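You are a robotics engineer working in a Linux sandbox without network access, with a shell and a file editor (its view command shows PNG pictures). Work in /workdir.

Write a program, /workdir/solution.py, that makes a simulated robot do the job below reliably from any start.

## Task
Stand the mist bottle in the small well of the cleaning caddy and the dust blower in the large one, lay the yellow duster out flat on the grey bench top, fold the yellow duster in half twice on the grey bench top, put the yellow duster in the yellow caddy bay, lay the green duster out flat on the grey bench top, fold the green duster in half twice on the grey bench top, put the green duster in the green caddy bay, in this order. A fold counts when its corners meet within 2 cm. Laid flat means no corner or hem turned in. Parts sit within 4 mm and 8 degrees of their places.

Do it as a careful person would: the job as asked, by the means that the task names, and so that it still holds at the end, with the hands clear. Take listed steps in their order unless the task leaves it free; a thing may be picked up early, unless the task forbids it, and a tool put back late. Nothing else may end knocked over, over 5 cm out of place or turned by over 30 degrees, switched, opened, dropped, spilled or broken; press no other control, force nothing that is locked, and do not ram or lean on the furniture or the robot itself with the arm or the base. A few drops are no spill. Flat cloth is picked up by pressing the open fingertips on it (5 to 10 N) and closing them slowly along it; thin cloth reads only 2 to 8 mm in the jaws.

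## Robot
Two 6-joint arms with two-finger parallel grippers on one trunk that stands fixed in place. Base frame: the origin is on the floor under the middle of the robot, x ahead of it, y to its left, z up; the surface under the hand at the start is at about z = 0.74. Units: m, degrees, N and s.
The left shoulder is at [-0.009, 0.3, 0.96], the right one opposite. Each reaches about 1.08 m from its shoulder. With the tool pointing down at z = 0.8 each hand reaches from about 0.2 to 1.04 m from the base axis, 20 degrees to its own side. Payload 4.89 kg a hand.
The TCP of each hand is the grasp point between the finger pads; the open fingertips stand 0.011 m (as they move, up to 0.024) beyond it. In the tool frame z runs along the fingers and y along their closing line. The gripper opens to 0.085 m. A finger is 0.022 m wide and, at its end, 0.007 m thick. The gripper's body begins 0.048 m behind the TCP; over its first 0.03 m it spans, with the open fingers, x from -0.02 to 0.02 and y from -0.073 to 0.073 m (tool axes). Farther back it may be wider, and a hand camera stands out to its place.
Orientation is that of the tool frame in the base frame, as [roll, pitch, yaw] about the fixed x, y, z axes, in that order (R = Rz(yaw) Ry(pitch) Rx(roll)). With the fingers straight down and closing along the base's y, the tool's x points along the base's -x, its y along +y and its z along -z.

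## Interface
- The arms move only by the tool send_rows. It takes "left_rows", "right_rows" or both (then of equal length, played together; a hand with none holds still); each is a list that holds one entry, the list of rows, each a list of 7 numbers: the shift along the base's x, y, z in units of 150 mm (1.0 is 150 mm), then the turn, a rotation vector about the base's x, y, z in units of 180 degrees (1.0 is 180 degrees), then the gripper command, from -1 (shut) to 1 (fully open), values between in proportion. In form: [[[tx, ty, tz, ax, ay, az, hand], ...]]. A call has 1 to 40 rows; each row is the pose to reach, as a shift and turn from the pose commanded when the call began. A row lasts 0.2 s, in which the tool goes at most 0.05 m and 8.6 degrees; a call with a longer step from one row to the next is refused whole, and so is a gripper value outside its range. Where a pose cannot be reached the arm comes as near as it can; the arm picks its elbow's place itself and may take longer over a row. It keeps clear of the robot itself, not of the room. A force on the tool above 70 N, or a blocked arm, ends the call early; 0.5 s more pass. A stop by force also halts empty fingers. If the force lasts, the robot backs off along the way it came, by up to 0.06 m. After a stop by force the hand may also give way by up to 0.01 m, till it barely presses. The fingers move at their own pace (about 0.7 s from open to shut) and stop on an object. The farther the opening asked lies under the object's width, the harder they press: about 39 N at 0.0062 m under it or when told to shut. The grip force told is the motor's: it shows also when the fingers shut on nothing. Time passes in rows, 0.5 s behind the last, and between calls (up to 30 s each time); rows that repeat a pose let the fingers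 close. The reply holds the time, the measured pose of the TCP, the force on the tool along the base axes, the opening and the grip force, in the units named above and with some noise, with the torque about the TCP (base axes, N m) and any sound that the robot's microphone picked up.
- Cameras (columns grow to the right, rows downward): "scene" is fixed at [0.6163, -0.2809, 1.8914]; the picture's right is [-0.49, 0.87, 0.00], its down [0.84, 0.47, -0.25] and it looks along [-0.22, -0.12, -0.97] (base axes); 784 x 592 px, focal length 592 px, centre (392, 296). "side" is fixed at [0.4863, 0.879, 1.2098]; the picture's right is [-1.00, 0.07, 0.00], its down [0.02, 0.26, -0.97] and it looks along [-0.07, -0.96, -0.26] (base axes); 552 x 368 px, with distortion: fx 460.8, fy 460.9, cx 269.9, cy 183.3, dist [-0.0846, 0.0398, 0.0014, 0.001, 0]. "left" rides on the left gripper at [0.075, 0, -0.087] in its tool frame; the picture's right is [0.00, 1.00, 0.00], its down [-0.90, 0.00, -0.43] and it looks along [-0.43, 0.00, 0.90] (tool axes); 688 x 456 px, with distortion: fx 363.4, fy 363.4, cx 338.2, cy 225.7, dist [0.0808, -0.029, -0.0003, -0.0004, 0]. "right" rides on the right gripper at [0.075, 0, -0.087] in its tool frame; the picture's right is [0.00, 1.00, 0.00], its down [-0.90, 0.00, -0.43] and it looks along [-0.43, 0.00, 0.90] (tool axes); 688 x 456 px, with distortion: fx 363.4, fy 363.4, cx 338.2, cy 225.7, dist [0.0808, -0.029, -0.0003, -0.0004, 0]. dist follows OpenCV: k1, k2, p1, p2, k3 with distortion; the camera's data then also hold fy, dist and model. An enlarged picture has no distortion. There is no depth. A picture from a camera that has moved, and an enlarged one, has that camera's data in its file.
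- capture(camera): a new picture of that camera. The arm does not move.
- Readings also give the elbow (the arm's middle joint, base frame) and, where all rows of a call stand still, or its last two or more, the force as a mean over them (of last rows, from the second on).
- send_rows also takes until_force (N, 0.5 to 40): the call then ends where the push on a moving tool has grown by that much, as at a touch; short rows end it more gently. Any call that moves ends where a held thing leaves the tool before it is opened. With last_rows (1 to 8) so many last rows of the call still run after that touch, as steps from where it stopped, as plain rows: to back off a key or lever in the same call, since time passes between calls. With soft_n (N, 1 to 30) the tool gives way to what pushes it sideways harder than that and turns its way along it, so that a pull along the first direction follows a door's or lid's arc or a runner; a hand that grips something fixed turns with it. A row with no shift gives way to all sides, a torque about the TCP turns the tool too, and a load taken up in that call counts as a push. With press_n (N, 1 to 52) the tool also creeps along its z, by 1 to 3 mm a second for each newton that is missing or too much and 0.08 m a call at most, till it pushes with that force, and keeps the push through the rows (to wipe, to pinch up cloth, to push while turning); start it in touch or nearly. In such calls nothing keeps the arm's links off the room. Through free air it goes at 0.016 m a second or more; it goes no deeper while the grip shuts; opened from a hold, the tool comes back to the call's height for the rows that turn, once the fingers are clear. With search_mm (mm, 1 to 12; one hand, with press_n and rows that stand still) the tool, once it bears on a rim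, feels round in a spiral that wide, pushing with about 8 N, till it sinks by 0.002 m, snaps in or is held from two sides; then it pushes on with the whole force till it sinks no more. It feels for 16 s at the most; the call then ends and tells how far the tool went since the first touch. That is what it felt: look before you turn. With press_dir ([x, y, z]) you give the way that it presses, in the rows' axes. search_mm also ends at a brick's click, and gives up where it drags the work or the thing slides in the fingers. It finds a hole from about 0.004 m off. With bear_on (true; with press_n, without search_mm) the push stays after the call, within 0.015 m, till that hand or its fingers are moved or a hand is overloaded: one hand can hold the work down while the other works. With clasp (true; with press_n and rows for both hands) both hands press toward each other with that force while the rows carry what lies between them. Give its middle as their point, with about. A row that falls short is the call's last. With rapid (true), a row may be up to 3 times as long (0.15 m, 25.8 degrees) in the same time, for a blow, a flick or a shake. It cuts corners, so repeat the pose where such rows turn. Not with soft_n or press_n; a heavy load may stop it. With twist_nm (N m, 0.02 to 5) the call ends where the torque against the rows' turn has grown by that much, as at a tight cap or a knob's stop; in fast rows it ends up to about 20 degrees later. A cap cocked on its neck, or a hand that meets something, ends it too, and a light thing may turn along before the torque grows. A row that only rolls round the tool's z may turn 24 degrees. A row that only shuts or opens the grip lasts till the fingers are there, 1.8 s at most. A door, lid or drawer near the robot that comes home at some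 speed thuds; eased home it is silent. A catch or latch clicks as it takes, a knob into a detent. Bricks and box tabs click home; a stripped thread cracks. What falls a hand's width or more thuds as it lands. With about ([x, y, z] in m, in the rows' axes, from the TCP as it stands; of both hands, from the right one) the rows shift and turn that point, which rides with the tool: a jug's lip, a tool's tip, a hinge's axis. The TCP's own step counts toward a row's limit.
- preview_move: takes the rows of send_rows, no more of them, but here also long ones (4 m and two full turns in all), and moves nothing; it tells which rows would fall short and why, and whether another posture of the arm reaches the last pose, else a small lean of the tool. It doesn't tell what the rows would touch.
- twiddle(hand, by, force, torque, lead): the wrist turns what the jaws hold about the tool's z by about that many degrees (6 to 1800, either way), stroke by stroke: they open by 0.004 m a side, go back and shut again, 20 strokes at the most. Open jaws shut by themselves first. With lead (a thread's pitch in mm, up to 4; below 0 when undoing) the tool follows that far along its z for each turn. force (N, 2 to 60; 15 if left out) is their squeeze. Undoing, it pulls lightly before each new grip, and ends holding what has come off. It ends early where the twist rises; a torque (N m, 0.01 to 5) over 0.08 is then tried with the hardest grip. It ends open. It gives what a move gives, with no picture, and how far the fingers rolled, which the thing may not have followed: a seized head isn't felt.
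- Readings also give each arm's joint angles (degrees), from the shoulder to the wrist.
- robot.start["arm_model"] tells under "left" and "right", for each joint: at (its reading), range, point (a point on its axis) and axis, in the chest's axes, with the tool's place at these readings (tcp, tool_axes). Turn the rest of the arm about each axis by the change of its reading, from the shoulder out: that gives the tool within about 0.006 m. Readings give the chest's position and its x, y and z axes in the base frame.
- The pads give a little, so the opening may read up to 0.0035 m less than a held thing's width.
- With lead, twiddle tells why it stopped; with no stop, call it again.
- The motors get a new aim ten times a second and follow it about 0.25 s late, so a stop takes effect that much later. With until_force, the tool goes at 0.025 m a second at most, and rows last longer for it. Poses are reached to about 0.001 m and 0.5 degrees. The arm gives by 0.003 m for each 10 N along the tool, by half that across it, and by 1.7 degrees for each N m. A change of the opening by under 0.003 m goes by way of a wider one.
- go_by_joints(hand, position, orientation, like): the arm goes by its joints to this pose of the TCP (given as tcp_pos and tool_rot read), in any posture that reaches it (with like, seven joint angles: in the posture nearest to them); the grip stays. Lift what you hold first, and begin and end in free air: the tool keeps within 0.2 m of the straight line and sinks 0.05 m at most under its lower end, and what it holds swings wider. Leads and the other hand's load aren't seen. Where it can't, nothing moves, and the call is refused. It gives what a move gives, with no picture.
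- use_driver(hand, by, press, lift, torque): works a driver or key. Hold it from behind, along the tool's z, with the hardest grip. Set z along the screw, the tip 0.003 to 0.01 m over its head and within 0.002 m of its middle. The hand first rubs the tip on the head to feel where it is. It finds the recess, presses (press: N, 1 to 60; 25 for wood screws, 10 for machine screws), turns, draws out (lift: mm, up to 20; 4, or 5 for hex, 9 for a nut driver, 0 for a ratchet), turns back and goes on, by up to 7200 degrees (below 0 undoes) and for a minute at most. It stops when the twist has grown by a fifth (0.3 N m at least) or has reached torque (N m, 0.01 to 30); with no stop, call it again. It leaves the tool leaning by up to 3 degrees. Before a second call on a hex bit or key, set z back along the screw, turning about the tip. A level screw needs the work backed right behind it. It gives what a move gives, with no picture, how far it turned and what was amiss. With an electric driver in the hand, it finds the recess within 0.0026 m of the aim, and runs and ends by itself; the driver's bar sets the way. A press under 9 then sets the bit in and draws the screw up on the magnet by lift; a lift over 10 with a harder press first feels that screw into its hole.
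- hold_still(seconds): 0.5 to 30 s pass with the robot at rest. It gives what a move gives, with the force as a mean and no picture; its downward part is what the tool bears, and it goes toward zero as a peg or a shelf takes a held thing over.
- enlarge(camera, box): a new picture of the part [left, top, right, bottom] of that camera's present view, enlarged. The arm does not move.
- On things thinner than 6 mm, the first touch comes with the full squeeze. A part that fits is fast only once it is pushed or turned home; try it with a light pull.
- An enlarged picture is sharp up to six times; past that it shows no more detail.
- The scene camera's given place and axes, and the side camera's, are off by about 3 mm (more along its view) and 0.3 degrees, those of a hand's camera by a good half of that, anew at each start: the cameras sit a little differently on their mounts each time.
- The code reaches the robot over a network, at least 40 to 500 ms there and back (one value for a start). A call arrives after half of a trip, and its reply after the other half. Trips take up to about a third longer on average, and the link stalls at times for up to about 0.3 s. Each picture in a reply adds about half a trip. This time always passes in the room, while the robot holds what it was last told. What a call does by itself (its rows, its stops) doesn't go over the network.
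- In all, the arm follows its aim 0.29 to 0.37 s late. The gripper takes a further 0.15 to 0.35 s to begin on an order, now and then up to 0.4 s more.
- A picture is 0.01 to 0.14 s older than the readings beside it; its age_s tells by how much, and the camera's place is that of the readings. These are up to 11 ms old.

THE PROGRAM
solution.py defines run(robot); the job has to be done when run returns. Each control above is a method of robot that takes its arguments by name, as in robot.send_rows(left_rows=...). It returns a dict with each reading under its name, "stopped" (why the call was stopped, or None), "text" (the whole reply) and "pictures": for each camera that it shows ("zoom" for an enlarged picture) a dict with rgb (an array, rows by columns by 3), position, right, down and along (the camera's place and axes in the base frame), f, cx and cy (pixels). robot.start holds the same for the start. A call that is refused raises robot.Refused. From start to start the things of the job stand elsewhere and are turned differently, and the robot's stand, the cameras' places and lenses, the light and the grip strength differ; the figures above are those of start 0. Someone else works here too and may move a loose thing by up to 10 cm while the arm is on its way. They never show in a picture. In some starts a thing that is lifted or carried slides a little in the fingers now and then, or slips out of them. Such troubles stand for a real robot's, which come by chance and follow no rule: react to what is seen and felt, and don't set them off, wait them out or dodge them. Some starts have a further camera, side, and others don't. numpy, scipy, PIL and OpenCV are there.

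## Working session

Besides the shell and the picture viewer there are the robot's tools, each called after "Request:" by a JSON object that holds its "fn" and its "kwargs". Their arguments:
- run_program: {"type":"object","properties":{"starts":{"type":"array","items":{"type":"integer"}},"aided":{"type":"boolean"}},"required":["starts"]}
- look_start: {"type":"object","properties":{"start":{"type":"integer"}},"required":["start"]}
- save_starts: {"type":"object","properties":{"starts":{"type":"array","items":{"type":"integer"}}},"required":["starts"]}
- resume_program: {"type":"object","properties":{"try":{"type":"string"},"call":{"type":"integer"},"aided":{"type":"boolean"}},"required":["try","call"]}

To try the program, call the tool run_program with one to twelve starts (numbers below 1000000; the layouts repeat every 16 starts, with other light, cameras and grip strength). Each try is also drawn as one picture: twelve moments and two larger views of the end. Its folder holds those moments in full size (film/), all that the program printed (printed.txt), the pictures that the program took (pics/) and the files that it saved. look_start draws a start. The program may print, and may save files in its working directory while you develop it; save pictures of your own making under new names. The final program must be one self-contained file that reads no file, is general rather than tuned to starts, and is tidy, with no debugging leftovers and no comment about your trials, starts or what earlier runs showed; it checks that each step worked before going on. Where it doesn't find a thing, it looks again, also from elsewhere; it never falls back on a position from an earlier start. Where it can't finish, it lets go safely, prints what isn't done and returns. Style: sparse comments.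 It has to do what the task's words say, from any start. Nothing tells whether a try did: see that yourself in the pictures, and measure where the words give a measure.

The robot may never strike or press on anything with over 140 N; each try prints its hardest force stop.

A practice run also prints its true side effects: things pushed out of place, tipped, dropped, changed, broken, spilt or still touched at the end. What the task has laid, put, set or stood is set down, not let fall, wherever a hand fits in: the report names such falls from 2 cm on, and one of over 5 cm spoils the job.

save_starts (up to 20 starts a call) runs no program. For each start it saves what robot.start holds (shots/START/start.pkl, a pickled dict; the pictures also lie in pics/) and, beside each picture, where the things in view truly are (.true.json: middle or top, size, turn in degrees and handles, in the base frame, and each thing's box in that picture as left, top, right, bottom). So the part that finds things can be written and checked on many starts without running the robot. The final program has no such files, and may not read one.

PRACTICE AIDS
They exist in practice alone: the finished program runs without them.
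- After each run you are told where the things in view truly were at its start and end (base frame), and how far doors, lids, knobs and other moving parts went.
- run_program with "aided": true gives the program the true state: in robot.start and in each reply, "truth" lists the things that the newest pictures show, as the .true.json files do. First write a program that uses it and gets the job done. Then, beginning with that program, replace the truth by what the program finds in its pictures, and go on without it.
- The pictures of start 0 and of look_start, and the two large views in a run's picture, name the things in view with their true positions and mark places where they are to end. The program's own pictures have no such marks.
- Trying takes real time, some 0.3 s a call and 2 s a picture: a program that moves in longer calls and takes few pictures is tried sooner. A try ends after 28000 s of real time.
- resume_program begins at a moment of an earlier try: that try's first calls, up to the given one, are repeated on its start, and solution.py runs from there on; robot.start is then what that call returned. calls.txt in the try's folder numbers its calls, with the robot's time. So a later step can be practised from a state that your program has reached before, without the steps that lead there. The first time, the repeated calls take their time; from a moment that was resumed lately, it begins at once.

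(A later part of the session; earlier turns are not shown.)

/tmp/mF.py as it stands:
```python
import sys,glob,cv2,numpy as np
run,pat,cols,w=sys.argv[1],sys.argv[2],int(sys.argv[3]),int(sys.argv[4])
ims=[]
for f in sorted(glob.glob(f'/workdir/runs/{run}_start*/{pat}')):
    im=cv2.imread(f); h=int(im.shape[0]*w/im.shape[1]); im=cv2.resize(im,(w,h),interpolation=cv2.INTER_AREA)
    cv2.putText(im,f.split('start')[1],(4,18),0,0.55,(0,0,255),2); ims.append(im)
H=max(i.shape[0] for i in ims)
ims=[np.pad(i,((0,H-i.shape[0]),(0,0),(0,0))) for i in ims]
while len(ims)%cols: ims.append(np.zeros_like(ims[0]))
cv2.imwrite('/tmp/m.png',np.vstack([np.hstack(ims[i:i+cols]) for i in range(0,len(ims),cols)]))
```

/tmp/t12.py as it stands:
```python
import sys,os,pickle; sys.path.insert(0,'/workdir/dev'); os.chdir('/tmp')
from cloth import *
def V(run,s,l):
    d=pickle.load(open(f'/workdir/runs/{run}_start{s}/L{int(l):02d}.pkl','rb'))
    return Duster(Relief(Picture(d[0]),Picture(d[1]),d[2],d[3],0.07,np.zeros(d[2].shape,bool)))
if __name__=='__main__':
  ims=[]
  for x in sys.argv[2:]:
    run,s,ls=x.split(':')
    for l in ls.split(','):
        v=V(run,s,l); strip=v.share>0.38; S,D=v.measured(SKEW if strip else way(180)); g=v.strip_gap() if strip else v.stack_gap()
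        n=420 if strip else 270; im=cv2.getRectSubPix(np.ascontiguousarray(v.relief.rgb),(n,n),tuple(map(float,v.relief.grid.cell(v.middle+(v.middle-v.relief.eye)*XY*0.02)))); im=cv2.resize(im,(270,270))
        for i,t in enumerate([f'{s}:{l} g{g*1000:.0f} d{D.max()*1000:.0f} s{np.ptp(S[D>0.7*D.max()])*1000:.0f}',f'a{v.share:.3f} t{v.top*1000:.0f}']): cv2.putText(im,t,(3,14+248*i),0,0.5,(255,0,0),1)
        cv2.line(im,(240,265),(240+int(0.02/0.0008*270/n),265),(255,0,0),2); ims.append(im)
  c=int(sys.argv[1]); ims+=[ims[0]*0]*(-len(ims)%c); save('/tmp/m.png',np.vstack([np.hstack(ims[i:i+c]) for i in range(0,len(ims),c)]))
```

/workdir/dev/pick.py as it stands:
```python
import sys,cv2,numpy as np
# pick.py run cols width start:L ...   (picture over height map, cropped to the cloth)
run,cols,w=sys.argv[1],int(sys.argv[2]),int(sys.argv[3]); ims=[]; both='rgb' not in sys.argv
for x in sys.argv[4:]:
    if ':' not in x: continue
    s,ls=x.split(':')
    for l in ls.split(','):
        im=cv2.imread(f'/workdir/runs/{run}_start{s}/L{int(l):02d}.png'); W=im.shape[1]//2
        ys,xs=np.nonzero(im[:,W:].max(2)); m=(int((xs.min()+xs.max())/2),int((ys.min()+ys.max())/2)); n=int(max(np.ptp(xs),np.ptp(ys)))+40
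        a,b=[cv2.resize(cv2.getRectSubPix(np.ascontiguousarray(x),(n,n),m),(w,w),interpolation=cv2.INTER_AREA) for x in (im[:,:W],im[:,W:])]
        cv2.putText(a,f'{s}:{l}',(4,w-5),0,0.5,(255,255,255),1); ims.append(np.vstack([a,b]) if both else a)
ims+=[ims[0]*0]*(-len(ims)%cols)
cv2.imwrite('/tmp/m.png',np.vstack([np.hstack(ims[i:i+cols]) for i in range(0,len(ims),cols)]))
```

View /workdir/runs/029_start320/film.png

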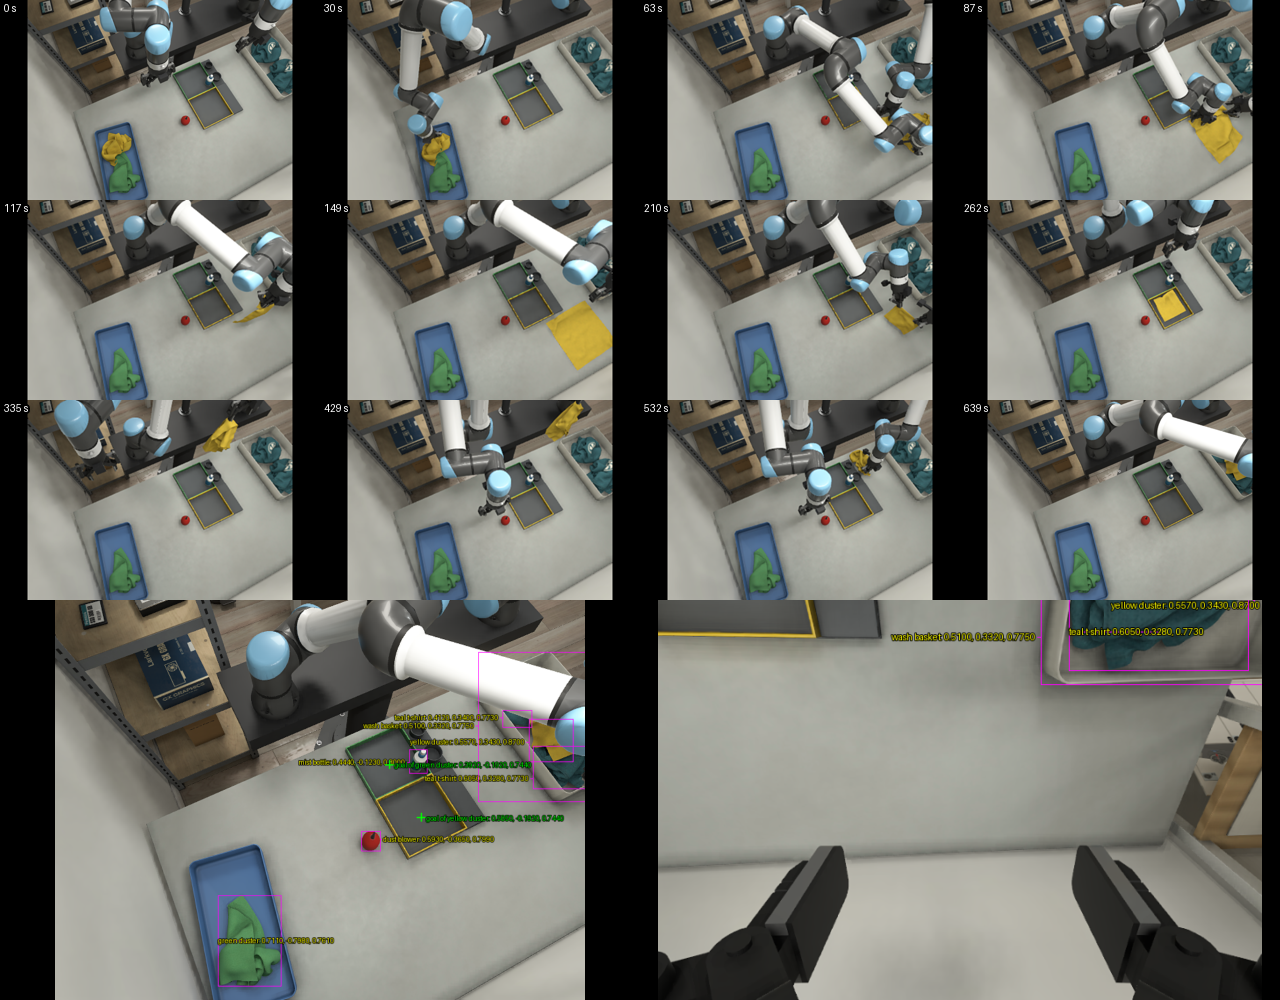

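View /tmp/m.png

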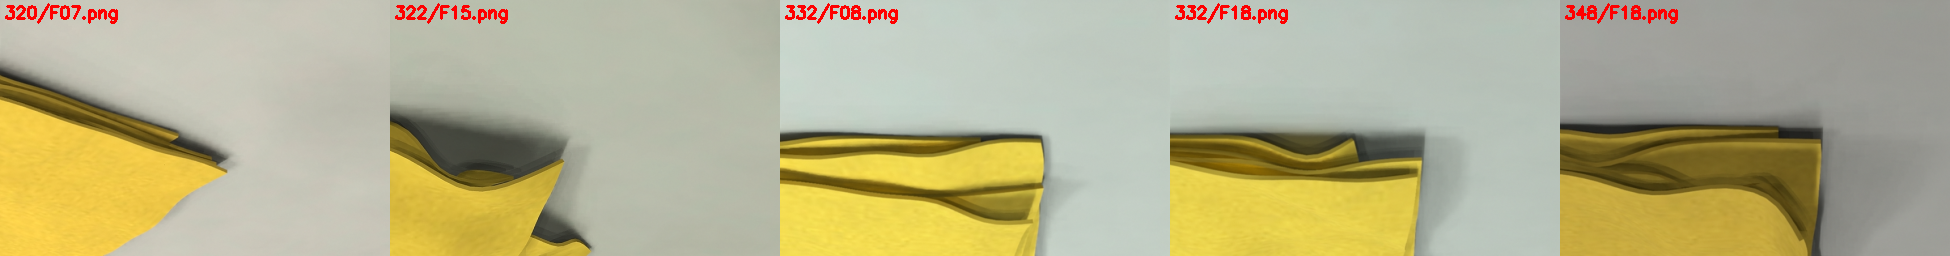

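```bash
cd /workdir/runs/029_start320; ls pics | grep png | tail -42 | tr '\n' ' '; python3 - <<'EOF'
import cv2,glob,numpy as np
fs=[f for f in sorted(glob.glob('pics/*_left.png')) if int(f.split('/')[1][:3])>135][:4]
ims=[cv2.imread(f) for f in fs]
cv2.imwrite('/tmp/m.png',np.vstack([np.hstack(ims[:2]),np.hstack(ims[2:4])])); print(fs)
EOF
```

```text
214_left.png 215_right.png 218_left.png 219_right.png 221_left.png 222_right.png 225_zoom.png 227_zoom.png 239_zoom.png 241_zoom.png 244_left.png 245_right.png 248_left.png 249_right.png 252_left.png 253_right.png 255_left.png 256_right.png 260_left.png 261_right.png 263_left.png 264_right.png 266_zoom.png 268_zoom.png 281_zoom.png 283_zoom.png 286_left.png 287_right.png 290_left.png 291_right.png 294_left.png 295_right.png 297_left.png 298_right.png 301_left.png 302_right.png 304_left.png 305_right.png 308_zoom.png 310_zoom.png 322_zoom.png 324_zoom.png ['pics/148_left.png', 'pics/152_left.png', 'pics/175_left.png', 'pics/179_left.png']
```

View /tmp/m.png

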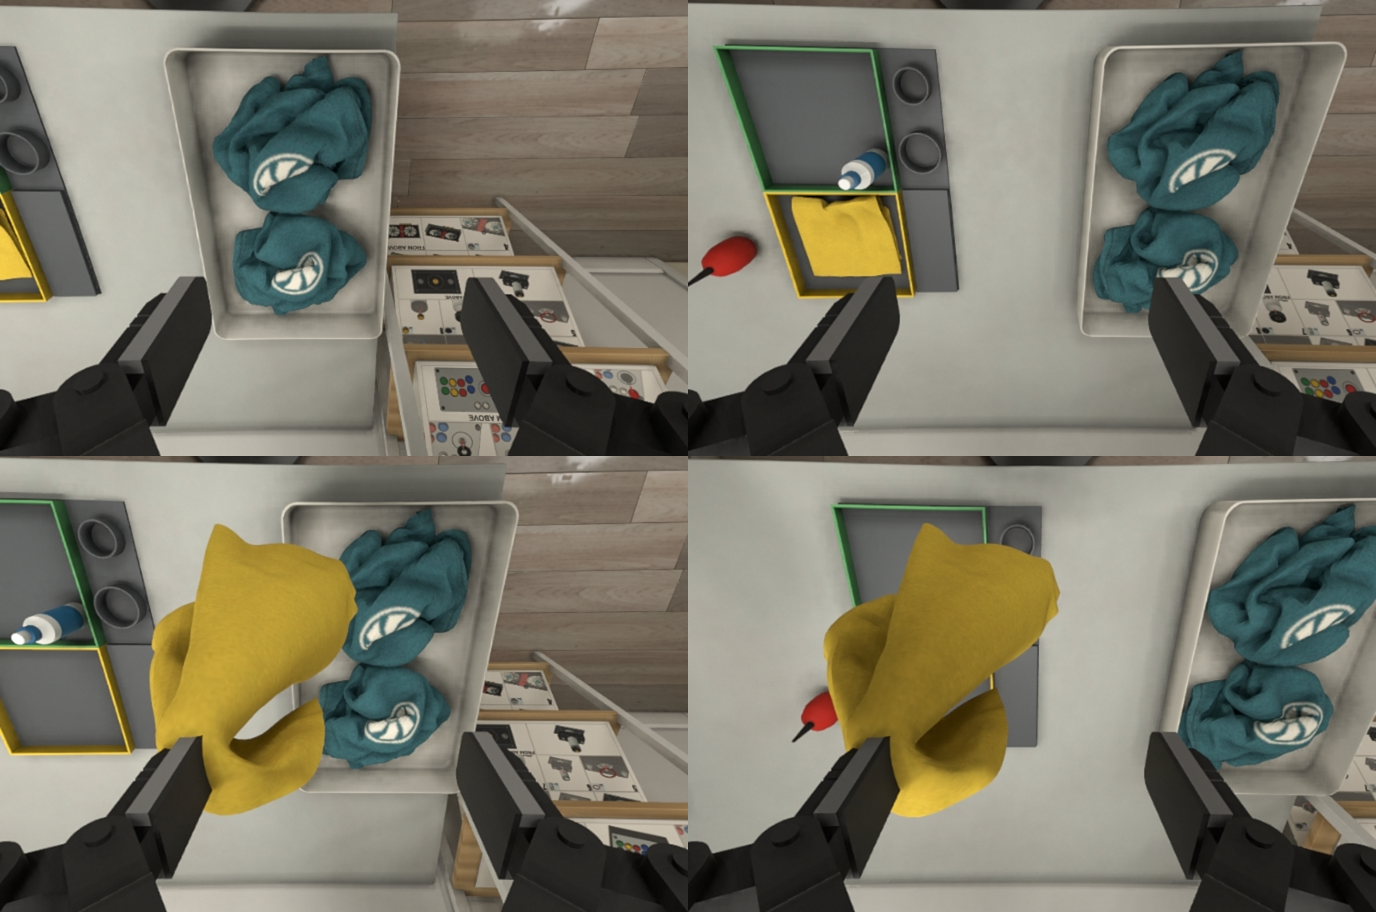

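```bash
cd /workdir; python3 /tmp/mF.py 029 'E*.png' 6 320; sed -i 's/SKEW/SPINE/g' /tmp/st.py /tmp/t12.py; cp /tmp/m.png /tmp/m1.png; python3 /tmp/st.py 6 029
```

```text
(no output)
```

View /tmp/m1.png

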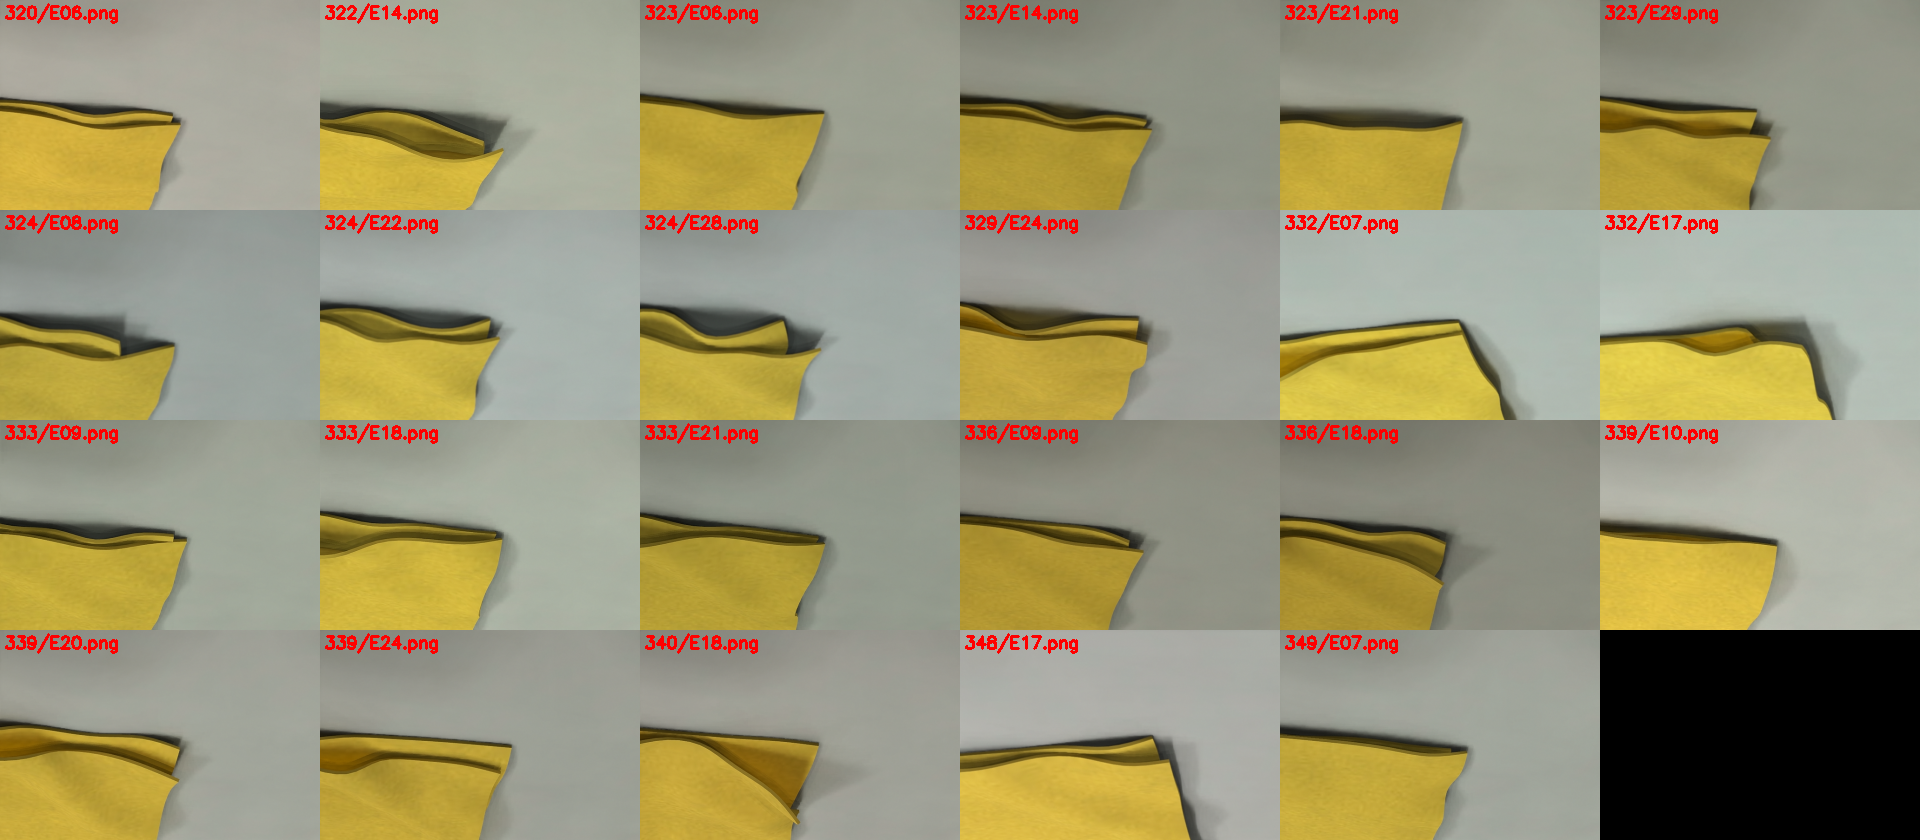

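View /tmp/m.png

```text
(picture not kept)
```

```bash
cd /workdir; grep -h "MISHAP stopped" runs/029_start*/log.txt | cut -c1-330; grep -h "TIGHT" runs/029_start*/log.txt | cut -c1-120 | head -30
```

```text
[340|881|c142] MISHAP stopped in row 21 (right hand): the held thing left the tool; the commanded pose is now the measured one left [0.5591, 0.4403, 1.0007] [-179.9, 0.3, -180.0] F[-0.3, -0.6, 0.5] w=0.0852 ff=0.1 right [0.8308, 0.1306, 1.0023] [155.6, 25.6, 174.4] F[-1.0, 1.4, 1.2] w=0.0 ff=22.4
[333|1040|c142] MISHAP stopped in row 9 (left hand): the held thing left the tool; the commanded pose is now the measured one left [0.7544, 0.0696, 0.7946] [-179.6, 0.1, -136.7] F[1.5, 0.0, 0.1] w=0.0 ff=17.2 right [0.7527, -0.1638, 0.7978] [179.9, 0.0, 134.5] F[0.8, -0.4, -0.3] w=0.0023 ff=24.0
[387|1193|c168] MISHAP stopped in row 23 (left hand): the held thing left the tool; the commanded pose is now the measured one left [0.8385, -0.0837, 0.9188] [-165.5, 15.3, -177.7] F[-0.2, 0.1, 1.9] w=0.0001 ff=19.2 right [0.5585, -0.4893, 1.0008] [179.9, 0.0, 180.0] F[0.0, 0.6, 0.3] w=0.0825 ff=0.1
[665|2067|c295] MISHAP stopped in row 9 (left hand): the held thing left the tool; the commanded pose is now the measured one left [0.7581, 0.0654, 0.7971] [-179.1, 0.4, -137.0] F[-0.5, -0.3, 0.1] w=0.0001 ff=19.6 right [0.7582, -0.1615, 0.8008] [179.2, 0.1, 135.4] F[0.4, 0.1, 0.9] w=0.0023 ff=23.3
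[747|2005|c319] MISHAP stopped in row 3 (right hand): the held thing left the tool; the commanded pose is now the measured one left [0.8011, 0.0789, 0.7957] [-179.6, -0.4, 143.1] F[1.6, 0.5, -3.5] w=0.0027 ff=31.0 right [0.8416, -0.1386, 0.7954] [179.8, -0.4, -125.4] F[1.8, -0.3, -3.0] w=0.0001 ff=24.8
[774|2132|c332] MISHAP stopped in row 10 (left hand): the held thing left the tool; the commanded pose is now the measured one left [0.7759, 0.0615, 0.8046] [-179.1, 0.7, -137.3] F[-1.1, 0.2, -0.1] w=0.0001 ff=25.4 right [0.7758, -0.1574, 0.8065] [179.7, 0.2, 136.4] F[0.3, -0.4, 0.5] w=0.0025 ff=31.1
[192|621|c81] MISHAP stopped in row 9 (right hand): the held thing left the tool; the commanded pose is now the measured one left [0.7848, 0.1076, 0.8165] [180.0, 1.6, 154.7] F[0.3, -0.5, -0.2] w=0.0017 ff=34.9 right [0.7841, -0.1066, 0.813] [177.8, 0.5, 119.7] F[-0.5, 0.1, -1.3] w=0.0001 ff=22.0
[540|1377|c242] MISHAP stopped in row 9 (left hand): the held thing left the tool; the commanded pose is now the measured one left [0.851, 0.1183, 0.9061] [-169.8, 4.7, -133.8] F[-0.4, -0.7, 2.8] w=0.0 ff=26.1 right [0.8571, -0.1177, 0.9027] [170.3, 5.5, 135.8] F[0.5, 1.0, 2.1] w=0.0021 ff=34.6
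[251|770|c113] MISHAP stopped in row 9 (right hand): the held thing left the tool; the commanded pose is now the measured one left [0.7779, 0.0599, 0.8171] [-178.2, 1.0, -135.6] F[-1.0, -0.4, 1.8] w=0.0024 ff=29.0 right [0.7795, -0.1647, 0.8165] [178.5, 0.7, 135.9] F[-0.4, 0.8, 1.5] w=0.0 ff=23.2
[335|978|c147] TIGHT (-0.02053 38 [0.311,0.18,1.135] [0.56,-0.44,1.])
[418|1315|c186] TIGHT (-0.03262 38 [0.3,0.19,1.135] [0.56,-0.44,1.])
[509|1778|c224] TIGHT (-0.04617 38 [0.29,0.21,1.135] [0.56,-0.441,1.])
[588|2365|c263] TIGHT (-0.04496 38 [0.29,0.205,1.135] [0.56,-0.44,1.])
[804|2357|c362] TIGHT (-0.003993 0 [0.864,0.208,0.96] [0.675,0.14,0.987])
[364|982|c157] TIGHT (-0.002277 28 [0.823,0.187,0.898] [0.893,-0.14,0.947])
[478|1218|c206] TIGHT (-0.001047 28 [0.827,0.192,0.968] [0.895,-0.144,1.017])
[533|1331|c233] TIGHT (-0.03382 28 [0.846,0.237,0.898] [0.846,-0.095,0.947])
[556|1377|c244] TIGHT (-0.01573 28 [0.844,0.227,0.898] [0.88,-0.085,0.947])
[684|1718|c295] TIGHT (-0.003236 28 [0.827,0.197,0.968] [0.893,-0.151,1.017])
[708|1781|c306] TIGHT (-0.03587 28 [0.843,0.227,0.898] [0.807,-0.081,0.947])
[786|2223|c356] TIGHT (-0.0002936 28 [0.782,0.276,0.913] [0.861,-0.099,0.974])
[587|1822|c260] TIGHT (-0.0007543 28 [0.828,0.192,0.968] [0.898,-0.145,1.017])
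[699|2211|c312] TIGHT (-0.002107 28 [0.826,0.193,0.968] [0.895,-0.145,1.017])
[344|883|c141] TIGHT (-0.02143 28 [0.785,0.308,0.913] [0.862,-0.135,0.974])
[544|1377|c228] TIGHT (-0.0003114 28 [0.79,0.278,0.973] [0.737,-0.094,1.034])
[231|650|c99] TIGHT (-0.01153 28 [0.866,0.197,0.893] [0.862,-0.091,0.938])
[451|1186|c192] TIGHT (-0.007279 28 [0.838,0.148,0.893] [0.885,-0.122,0.938])
[643|1716|c274] TIGHT (-0.001855 28 [0.829,0.195,0.898] [0.901,-0.147,0.947])
[669|1796|c288] TIGHT (-0.001757 28 [0.835,0.208,0.898] [0.741,-0.149,0.947])
[408|1078|c182] TIGHT (-0.01593 28 [0.835,0.278,0.898] [0.827,-0.043,0.947])
[289|884|c131] TIGHT (-0.01309 28 [0.784,0.23,0.913] [0.87,-0.16,0.974])
[536|1637|c246] TIGHT (-9.485e-05 28 [0.758,0.223,0.888] [0.617,-0.375,1.041])
```

```bash
cd /workdir; python3 dev/pick.py 029 10 195 323:7,8,15,16,22,23 324:9,10,23,24,25 329:25,26,27 333:10,11,19,20,22,23 336:10,11,19,20 339:11,12,13,14,21,22,25,26 340:19,20 349:8,9 rgb
```

```text
(no output)
```

View /tmp/m.png

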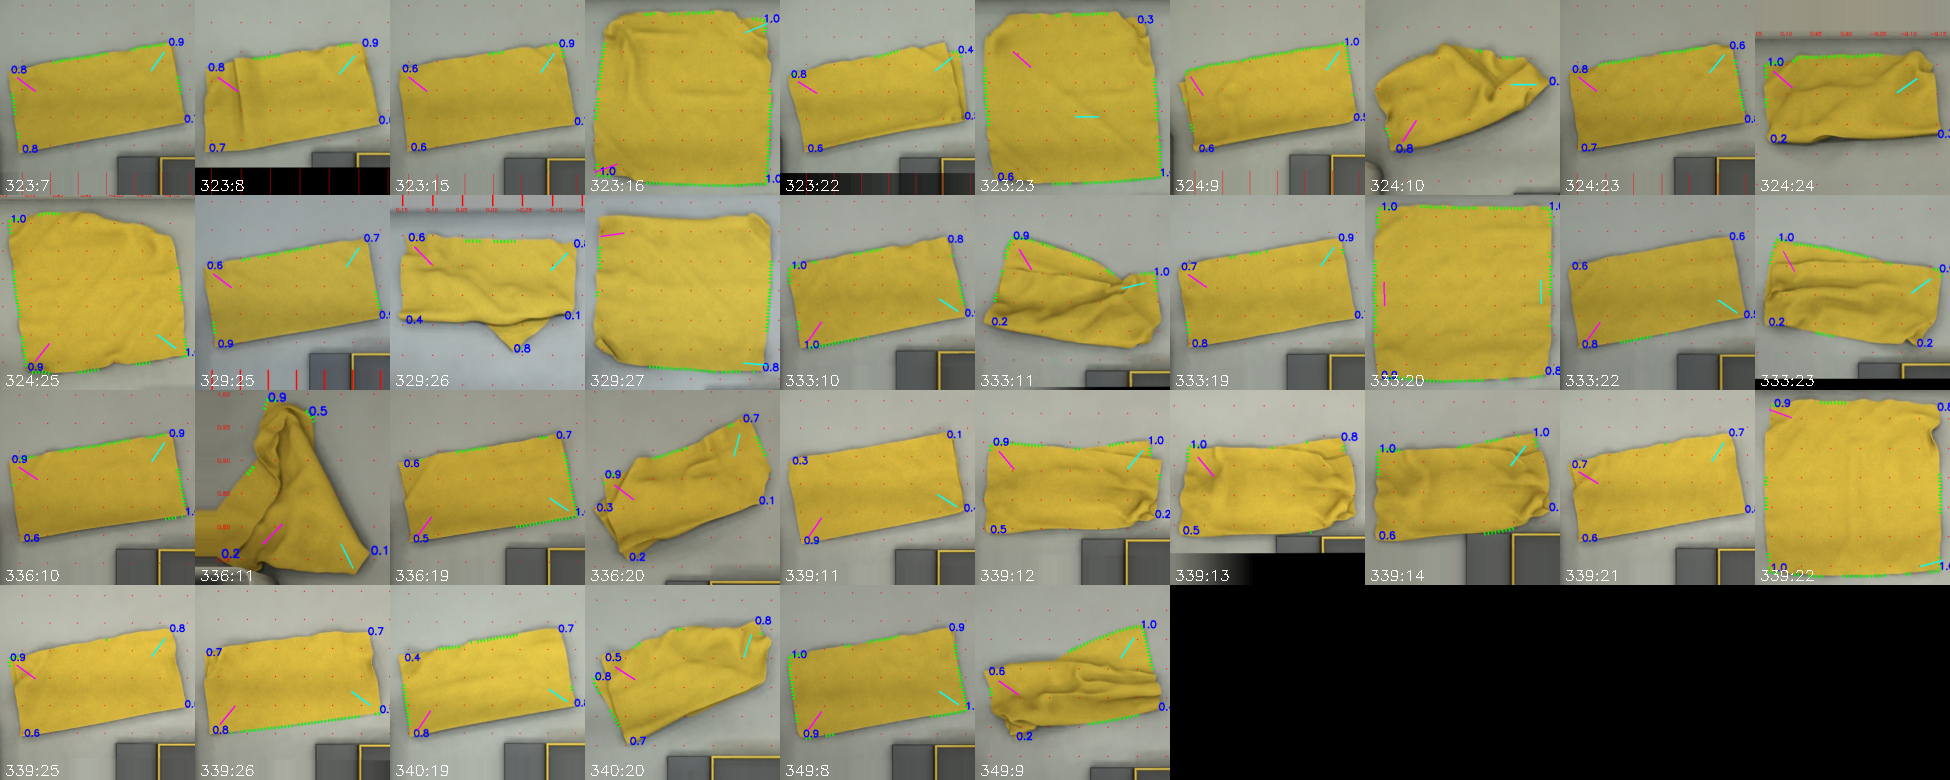

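```bash
cd /workdir; cat > /tmp/br.py <<'EOF'
import glob,re,sys
out=[]
for d in sorted(glob.glob('/workdir/runs/02[6-9]_start*')):
    run,s=d.split('/')[-1].split('_start'); last=None; act=[]
    for l in open(d+'/log.txt'):
        w=l.split()
        if len(w)<2 or l[0]!='[': continue
        if w[1]=='look':
            cur=(int(w[2][1:]),float(w[5]))
            if last and 'brush' in act: out.append((run,s,last,cur))
            last=cur; act=[]
        else: act.append(w[1])
print(len(out))
print(' '.join(f'{s}:{a[0]},{b[0]}' for r,s,a,b in out if r=='029'))
print(' '.join(f'{s}:{a[0]},{b[0]}' for r,s,a,b in out if r=='028'))
EOF
python3 /tmp/br.py; python3 dev/pick.py 029 8 240 $(python3 /tmp/br.py | sed -n 2p) rgb; python3 dev/story.py 028 | sed 's/FOLD2([^)]*)/F2/g; s/tilt[0-9.]* //g' | cut -c1-700
```

```text
24
322:21,22 322:22,23 323:17,18 323:18,19 323:23,24 323:24,25 329:8,9 329:13,14 329:14,15 329:19,20 336:6,7 339:7,8 340:7,8 340:14,15 348:12,13
256:4,5 256:5,6 256:8,9 258:5,6 275:5,6 276:4,5 276:18,19 276:19,20 308:5,6
256 [694|1926|c297] STEPyellow [01:0.21] T [02:0.44] 22+ [03:0.94] d d [04:0.97] brush [05:0.82] brush [06:0.83] FLIP 21- [07:0.73] 18- [08:0.95] brush TIGHT [09:0.89] d [10:0.98] FOLD1 [11:0.51 g20] F2 C3.4/2.4 [12:0.51 g327] F2 C3.1/2.1 [13:0.50 g323] F2 C4.6/3.6 [14:0.49 g324] F2 C3.6/2.7 [15:0.49 g330] F2 C2.6/2.9 [16:0.28 g53] [17:0.28] l T [18:0.49] 20+ [19:0.52] l M(the cloth is not in) [20:0.47] T [21:0.48] 11+ [22:0.46] l 11+ [23:0.65] 19- CRASH
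258 [682|1997|c281] STEPyellow [01:0.20] T [02:0.21] l 16- [03:0.70] M(the cloth is not in) [04:0.66] 19+ [05:0.97] cannot brush [06:0.93] d [07:0.96] d [08:0.97] FOLD1 [09:0.50 g8] F2 C3.7/3.0 [10:0.50 g296] F2 C5.0/4.2 [11:0.50 g298] F2 C3.8/3.3 [12:0.50 g298] F2 C4.8/3.3 [13:0.50 g294] F2 C4.3/3.4 [14:0.25 g13] STOW [15:0.21] BAY5/0 [16:0.21] T [17:0.36] 19- [18:0.46] 17+ [19:0.59] 21- [20:0.98] d [21:0.99] FOLD1 [22:0.50 g15]
259 [640|1942|c278] STEPyellow [01:0.20] T [02:0.30] 15+ [03:0.38] 18- [04:0.88] d d [05:0.96] d TIGHT [06:1.00] FOLD1 [07:0.52 g28] F2 C3.3/2.9 [08:0.51 g313] F2 C3.3/3.4 [09:0.50 g306] F2 C2.1/2.9 [10:0.51 g309] F2 C3.3/3.3 [11:0.51 g306] F2 C3.6/2.7 [12:0.27 g35] STOW [13:0.26] BAY24/0 [14:0.26] T [15:0.35] 18+ [16:0.35] l 20- [17:0.44] 20+ [18:0.54] 19- [19:0.91] d [20:0.98] FOLD1 [21:0.50 g9]
265 [607|1933|c269] STEPyellow [01:0.20] T [02:0.35] 20+ [03:0.54] 20- [04:0.56] 20- [05:0.56] T [06:0.48] 20- [07:0.47] l 21- [08:0.47] l T [09:0.34] 30+ TIGHT [10:0.56] 22- [11:0.83] 20+ [12:0.91] d d [13:0.96] FOLD1 [14:0.48 g0] F2 C4.2/3.1 [15:0.48 g288] F2 C3.9/3.5 [16:0.48 g290] F2 C2.5/9.0 [17:0.47 g280] d [18:0.50] F2 C2.0/3.3 [19:0.49 g297] F2 C2.6/3.2 [20:0.29 g68]
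269 [620|1905|c271] STEPyellow [01:0.20] T [02:0.36] 20- [03:0.66] 20- [04:0.72] 23- [05:0.96] d [06:0.95] d d [07:0.96] FOLD1 [08:0.50 g16] F2 C9.2/3.1 [09:0.50 g323] F2 C10.3/3.9 [10:0.50 g312] F2 C3.6/3.0 [11:0.49 g302] F2 C3.6/3.6 [12:0.49 g305] F2 C10.3/4.0 [13:0.25 g27] STOW [14:0.26] BAY28/0 [15:0.26] T [16:0.23] l 11+ [17:0.29] l 21- TIGHT [18:0.31] l M(the cloth is not in) [19:0.30] T [20:0.24] l 23- CRASH
272 [629|1902|c283] STEPyellow [01:0.20] T [02:0.27] l 18- [03:0.65] 12+ [04:0.76] 21- [05:0.98] d [06:0.99] FOLD1 [07:0.47 g5] F2 C2.6/2.9 [08:0.28 g67] [09:0.28] l T M(stopped in row 10 (lef) [10:0.17] T [11:0.31] 11+ [12:0.67] 20- [13:0.92] d [14:0.98] d [15:0.99] FOLD1 [16:0.48 g9] F2 C3.4/3.6 [17:0.24 g10] STOW [18:0.23] BAY6/0 [19:0.24] T [20:0.37] 17+ [21:0.60] 25- CRASH
275 [641|1987|c307] STEPyellow [01:0.20] T [02:0.42] 24- [03:0.48] 16+ [04:0.79] 21- [05:0.99] brush TIGHT [06:0.96] M(the fold is out of) [07:0.96] cannot d TIGHT [08:0.96] cannot cannot d cannot [09:0.96] 21- [10:0.94] d d [11:1.01] FOLD1 [12:0.49 g7] F2 C2.7/3.1 [13:0.25 g14] STOW [14:0.24] BAY8/0 [15:0.24] T [16:0.30] 18+ [17:0.29] l 21- [18:0.43] 20- [19:0.50] 23- [20:0.56] 20+ [21:0.58] 20- CRASH
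276 [684|1922|c324] STEPyellow [01:0.20] T [02:0.44] 26- [03:0.69] 20+ [04:0.95] cannot brush [05:0.93] d d [06:0.92] cannot d d [07:0.99] FOLD1 [08:0.51 g15] F2 C3.6/2.3 [09:0.27 g31] STOW [10:0.26] BAY28/0 [11:0.27] T [12:0.23] l M(the cloth is not in) [13:0.22] 6- [14:0.21] l T [15:0.49] 23+ [16:0.69] 18- [17:0.92] d d [18:0.95] cannot brush TIGHT [19:0.86] brush [20:0.87] FLIP 22- [21:0.80] M(the cloth is not in) [22:0.73] 12- [23:0.91] d d CRASH
284 [615|1943|c273] STEPyellow [01:0.20] T M(out of reach left [0.5) [02:0.18] 16- [03:0.24] l 23+ [04:0.43] 17- [05:0.83] cannot d cannot [06:0.81] cannot cannot d d [07:0.93] d [08:0.95] d [09:0.95] 20- [10:0.95] d [11:0.98] FOLD1 [12:0.50 g7] F2 C2.7/2.9 [13:0.26 g24] STOW [14:0.25] BAY29/0 [15:0.25] T [16:0.30] M(the cloth is not in) [17:0.28] 30+ [18:0.28] l M(the cloth is not in) [19:0.30] 17- [20:0.45] 20- CRASH
285 [615|1952|c276] STEPyellow [01:0.20] T [02:0.21] l 22+ [03:0.32] 18+ [04:0.33] l 19+ [05:0.35] l T [06:0.38] 23- [07:0.44] 20+ TIGHT [08:0.77] M(the cloth is not in) [09:0.72] 20- [10:0.89] d d TIGHT [11:0.92] d [12:1.00] FOLD1 [13:0.50 g16] F2 C5.7/2.6 [14:0.26 g40] [15:0.26] l T [16:0.39] 13- [17:0.41] l 16- [18:0.45] l T [19:0.39] 16- [20:0.42] l 29+ CRASH
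308 [579|1666|c271] STEPyellow [01:0.21] T [02:0.19] l 14- [03:0.57] 21- [04:0.88] 21+ [05:0.94] cannot brush TIGHT [06:0.90] d d [07:1.00] FOLD1 [08:0.50 g3] F2 C2.3/2.4 [09:0.31 g69] [10:0.31] l 8+ TIGHT [11:0.58] 20- [12:0.90] d d [13:0.93] d TIGHT [14:0.94] d [15:0.94] 20+ [16:0.95] d d [17:1.00] FOLD1 [18:0.50 g9] F2 C4.8/3.1 [19:0.25 g14] STOW [20:0.26] BAY21/0
317 [668|1933|c291] STEPyellow [01:0.19] T [02:0.21] l M(the cloth is not in) [03:0.21] M(the cloth is not in) [04:0.19] T [05:0.26] l 17+ [06:0.29] l 25+ [07:0.40] 14- [08:0.81] 20+ [09:0.93] d d [10:0.95] d d [11:0.96] FOLD1 [12:0.48 g2] F2 C3.5/2.4 [13:0.25 g23] STOW [14:0.25] BAY34/0 [15:0.25] T [16:0.34] 9+ [17:0.36] l 18- [18:0.69] 19- [19:0.86] d d [20:0.91] d d CRASH
```

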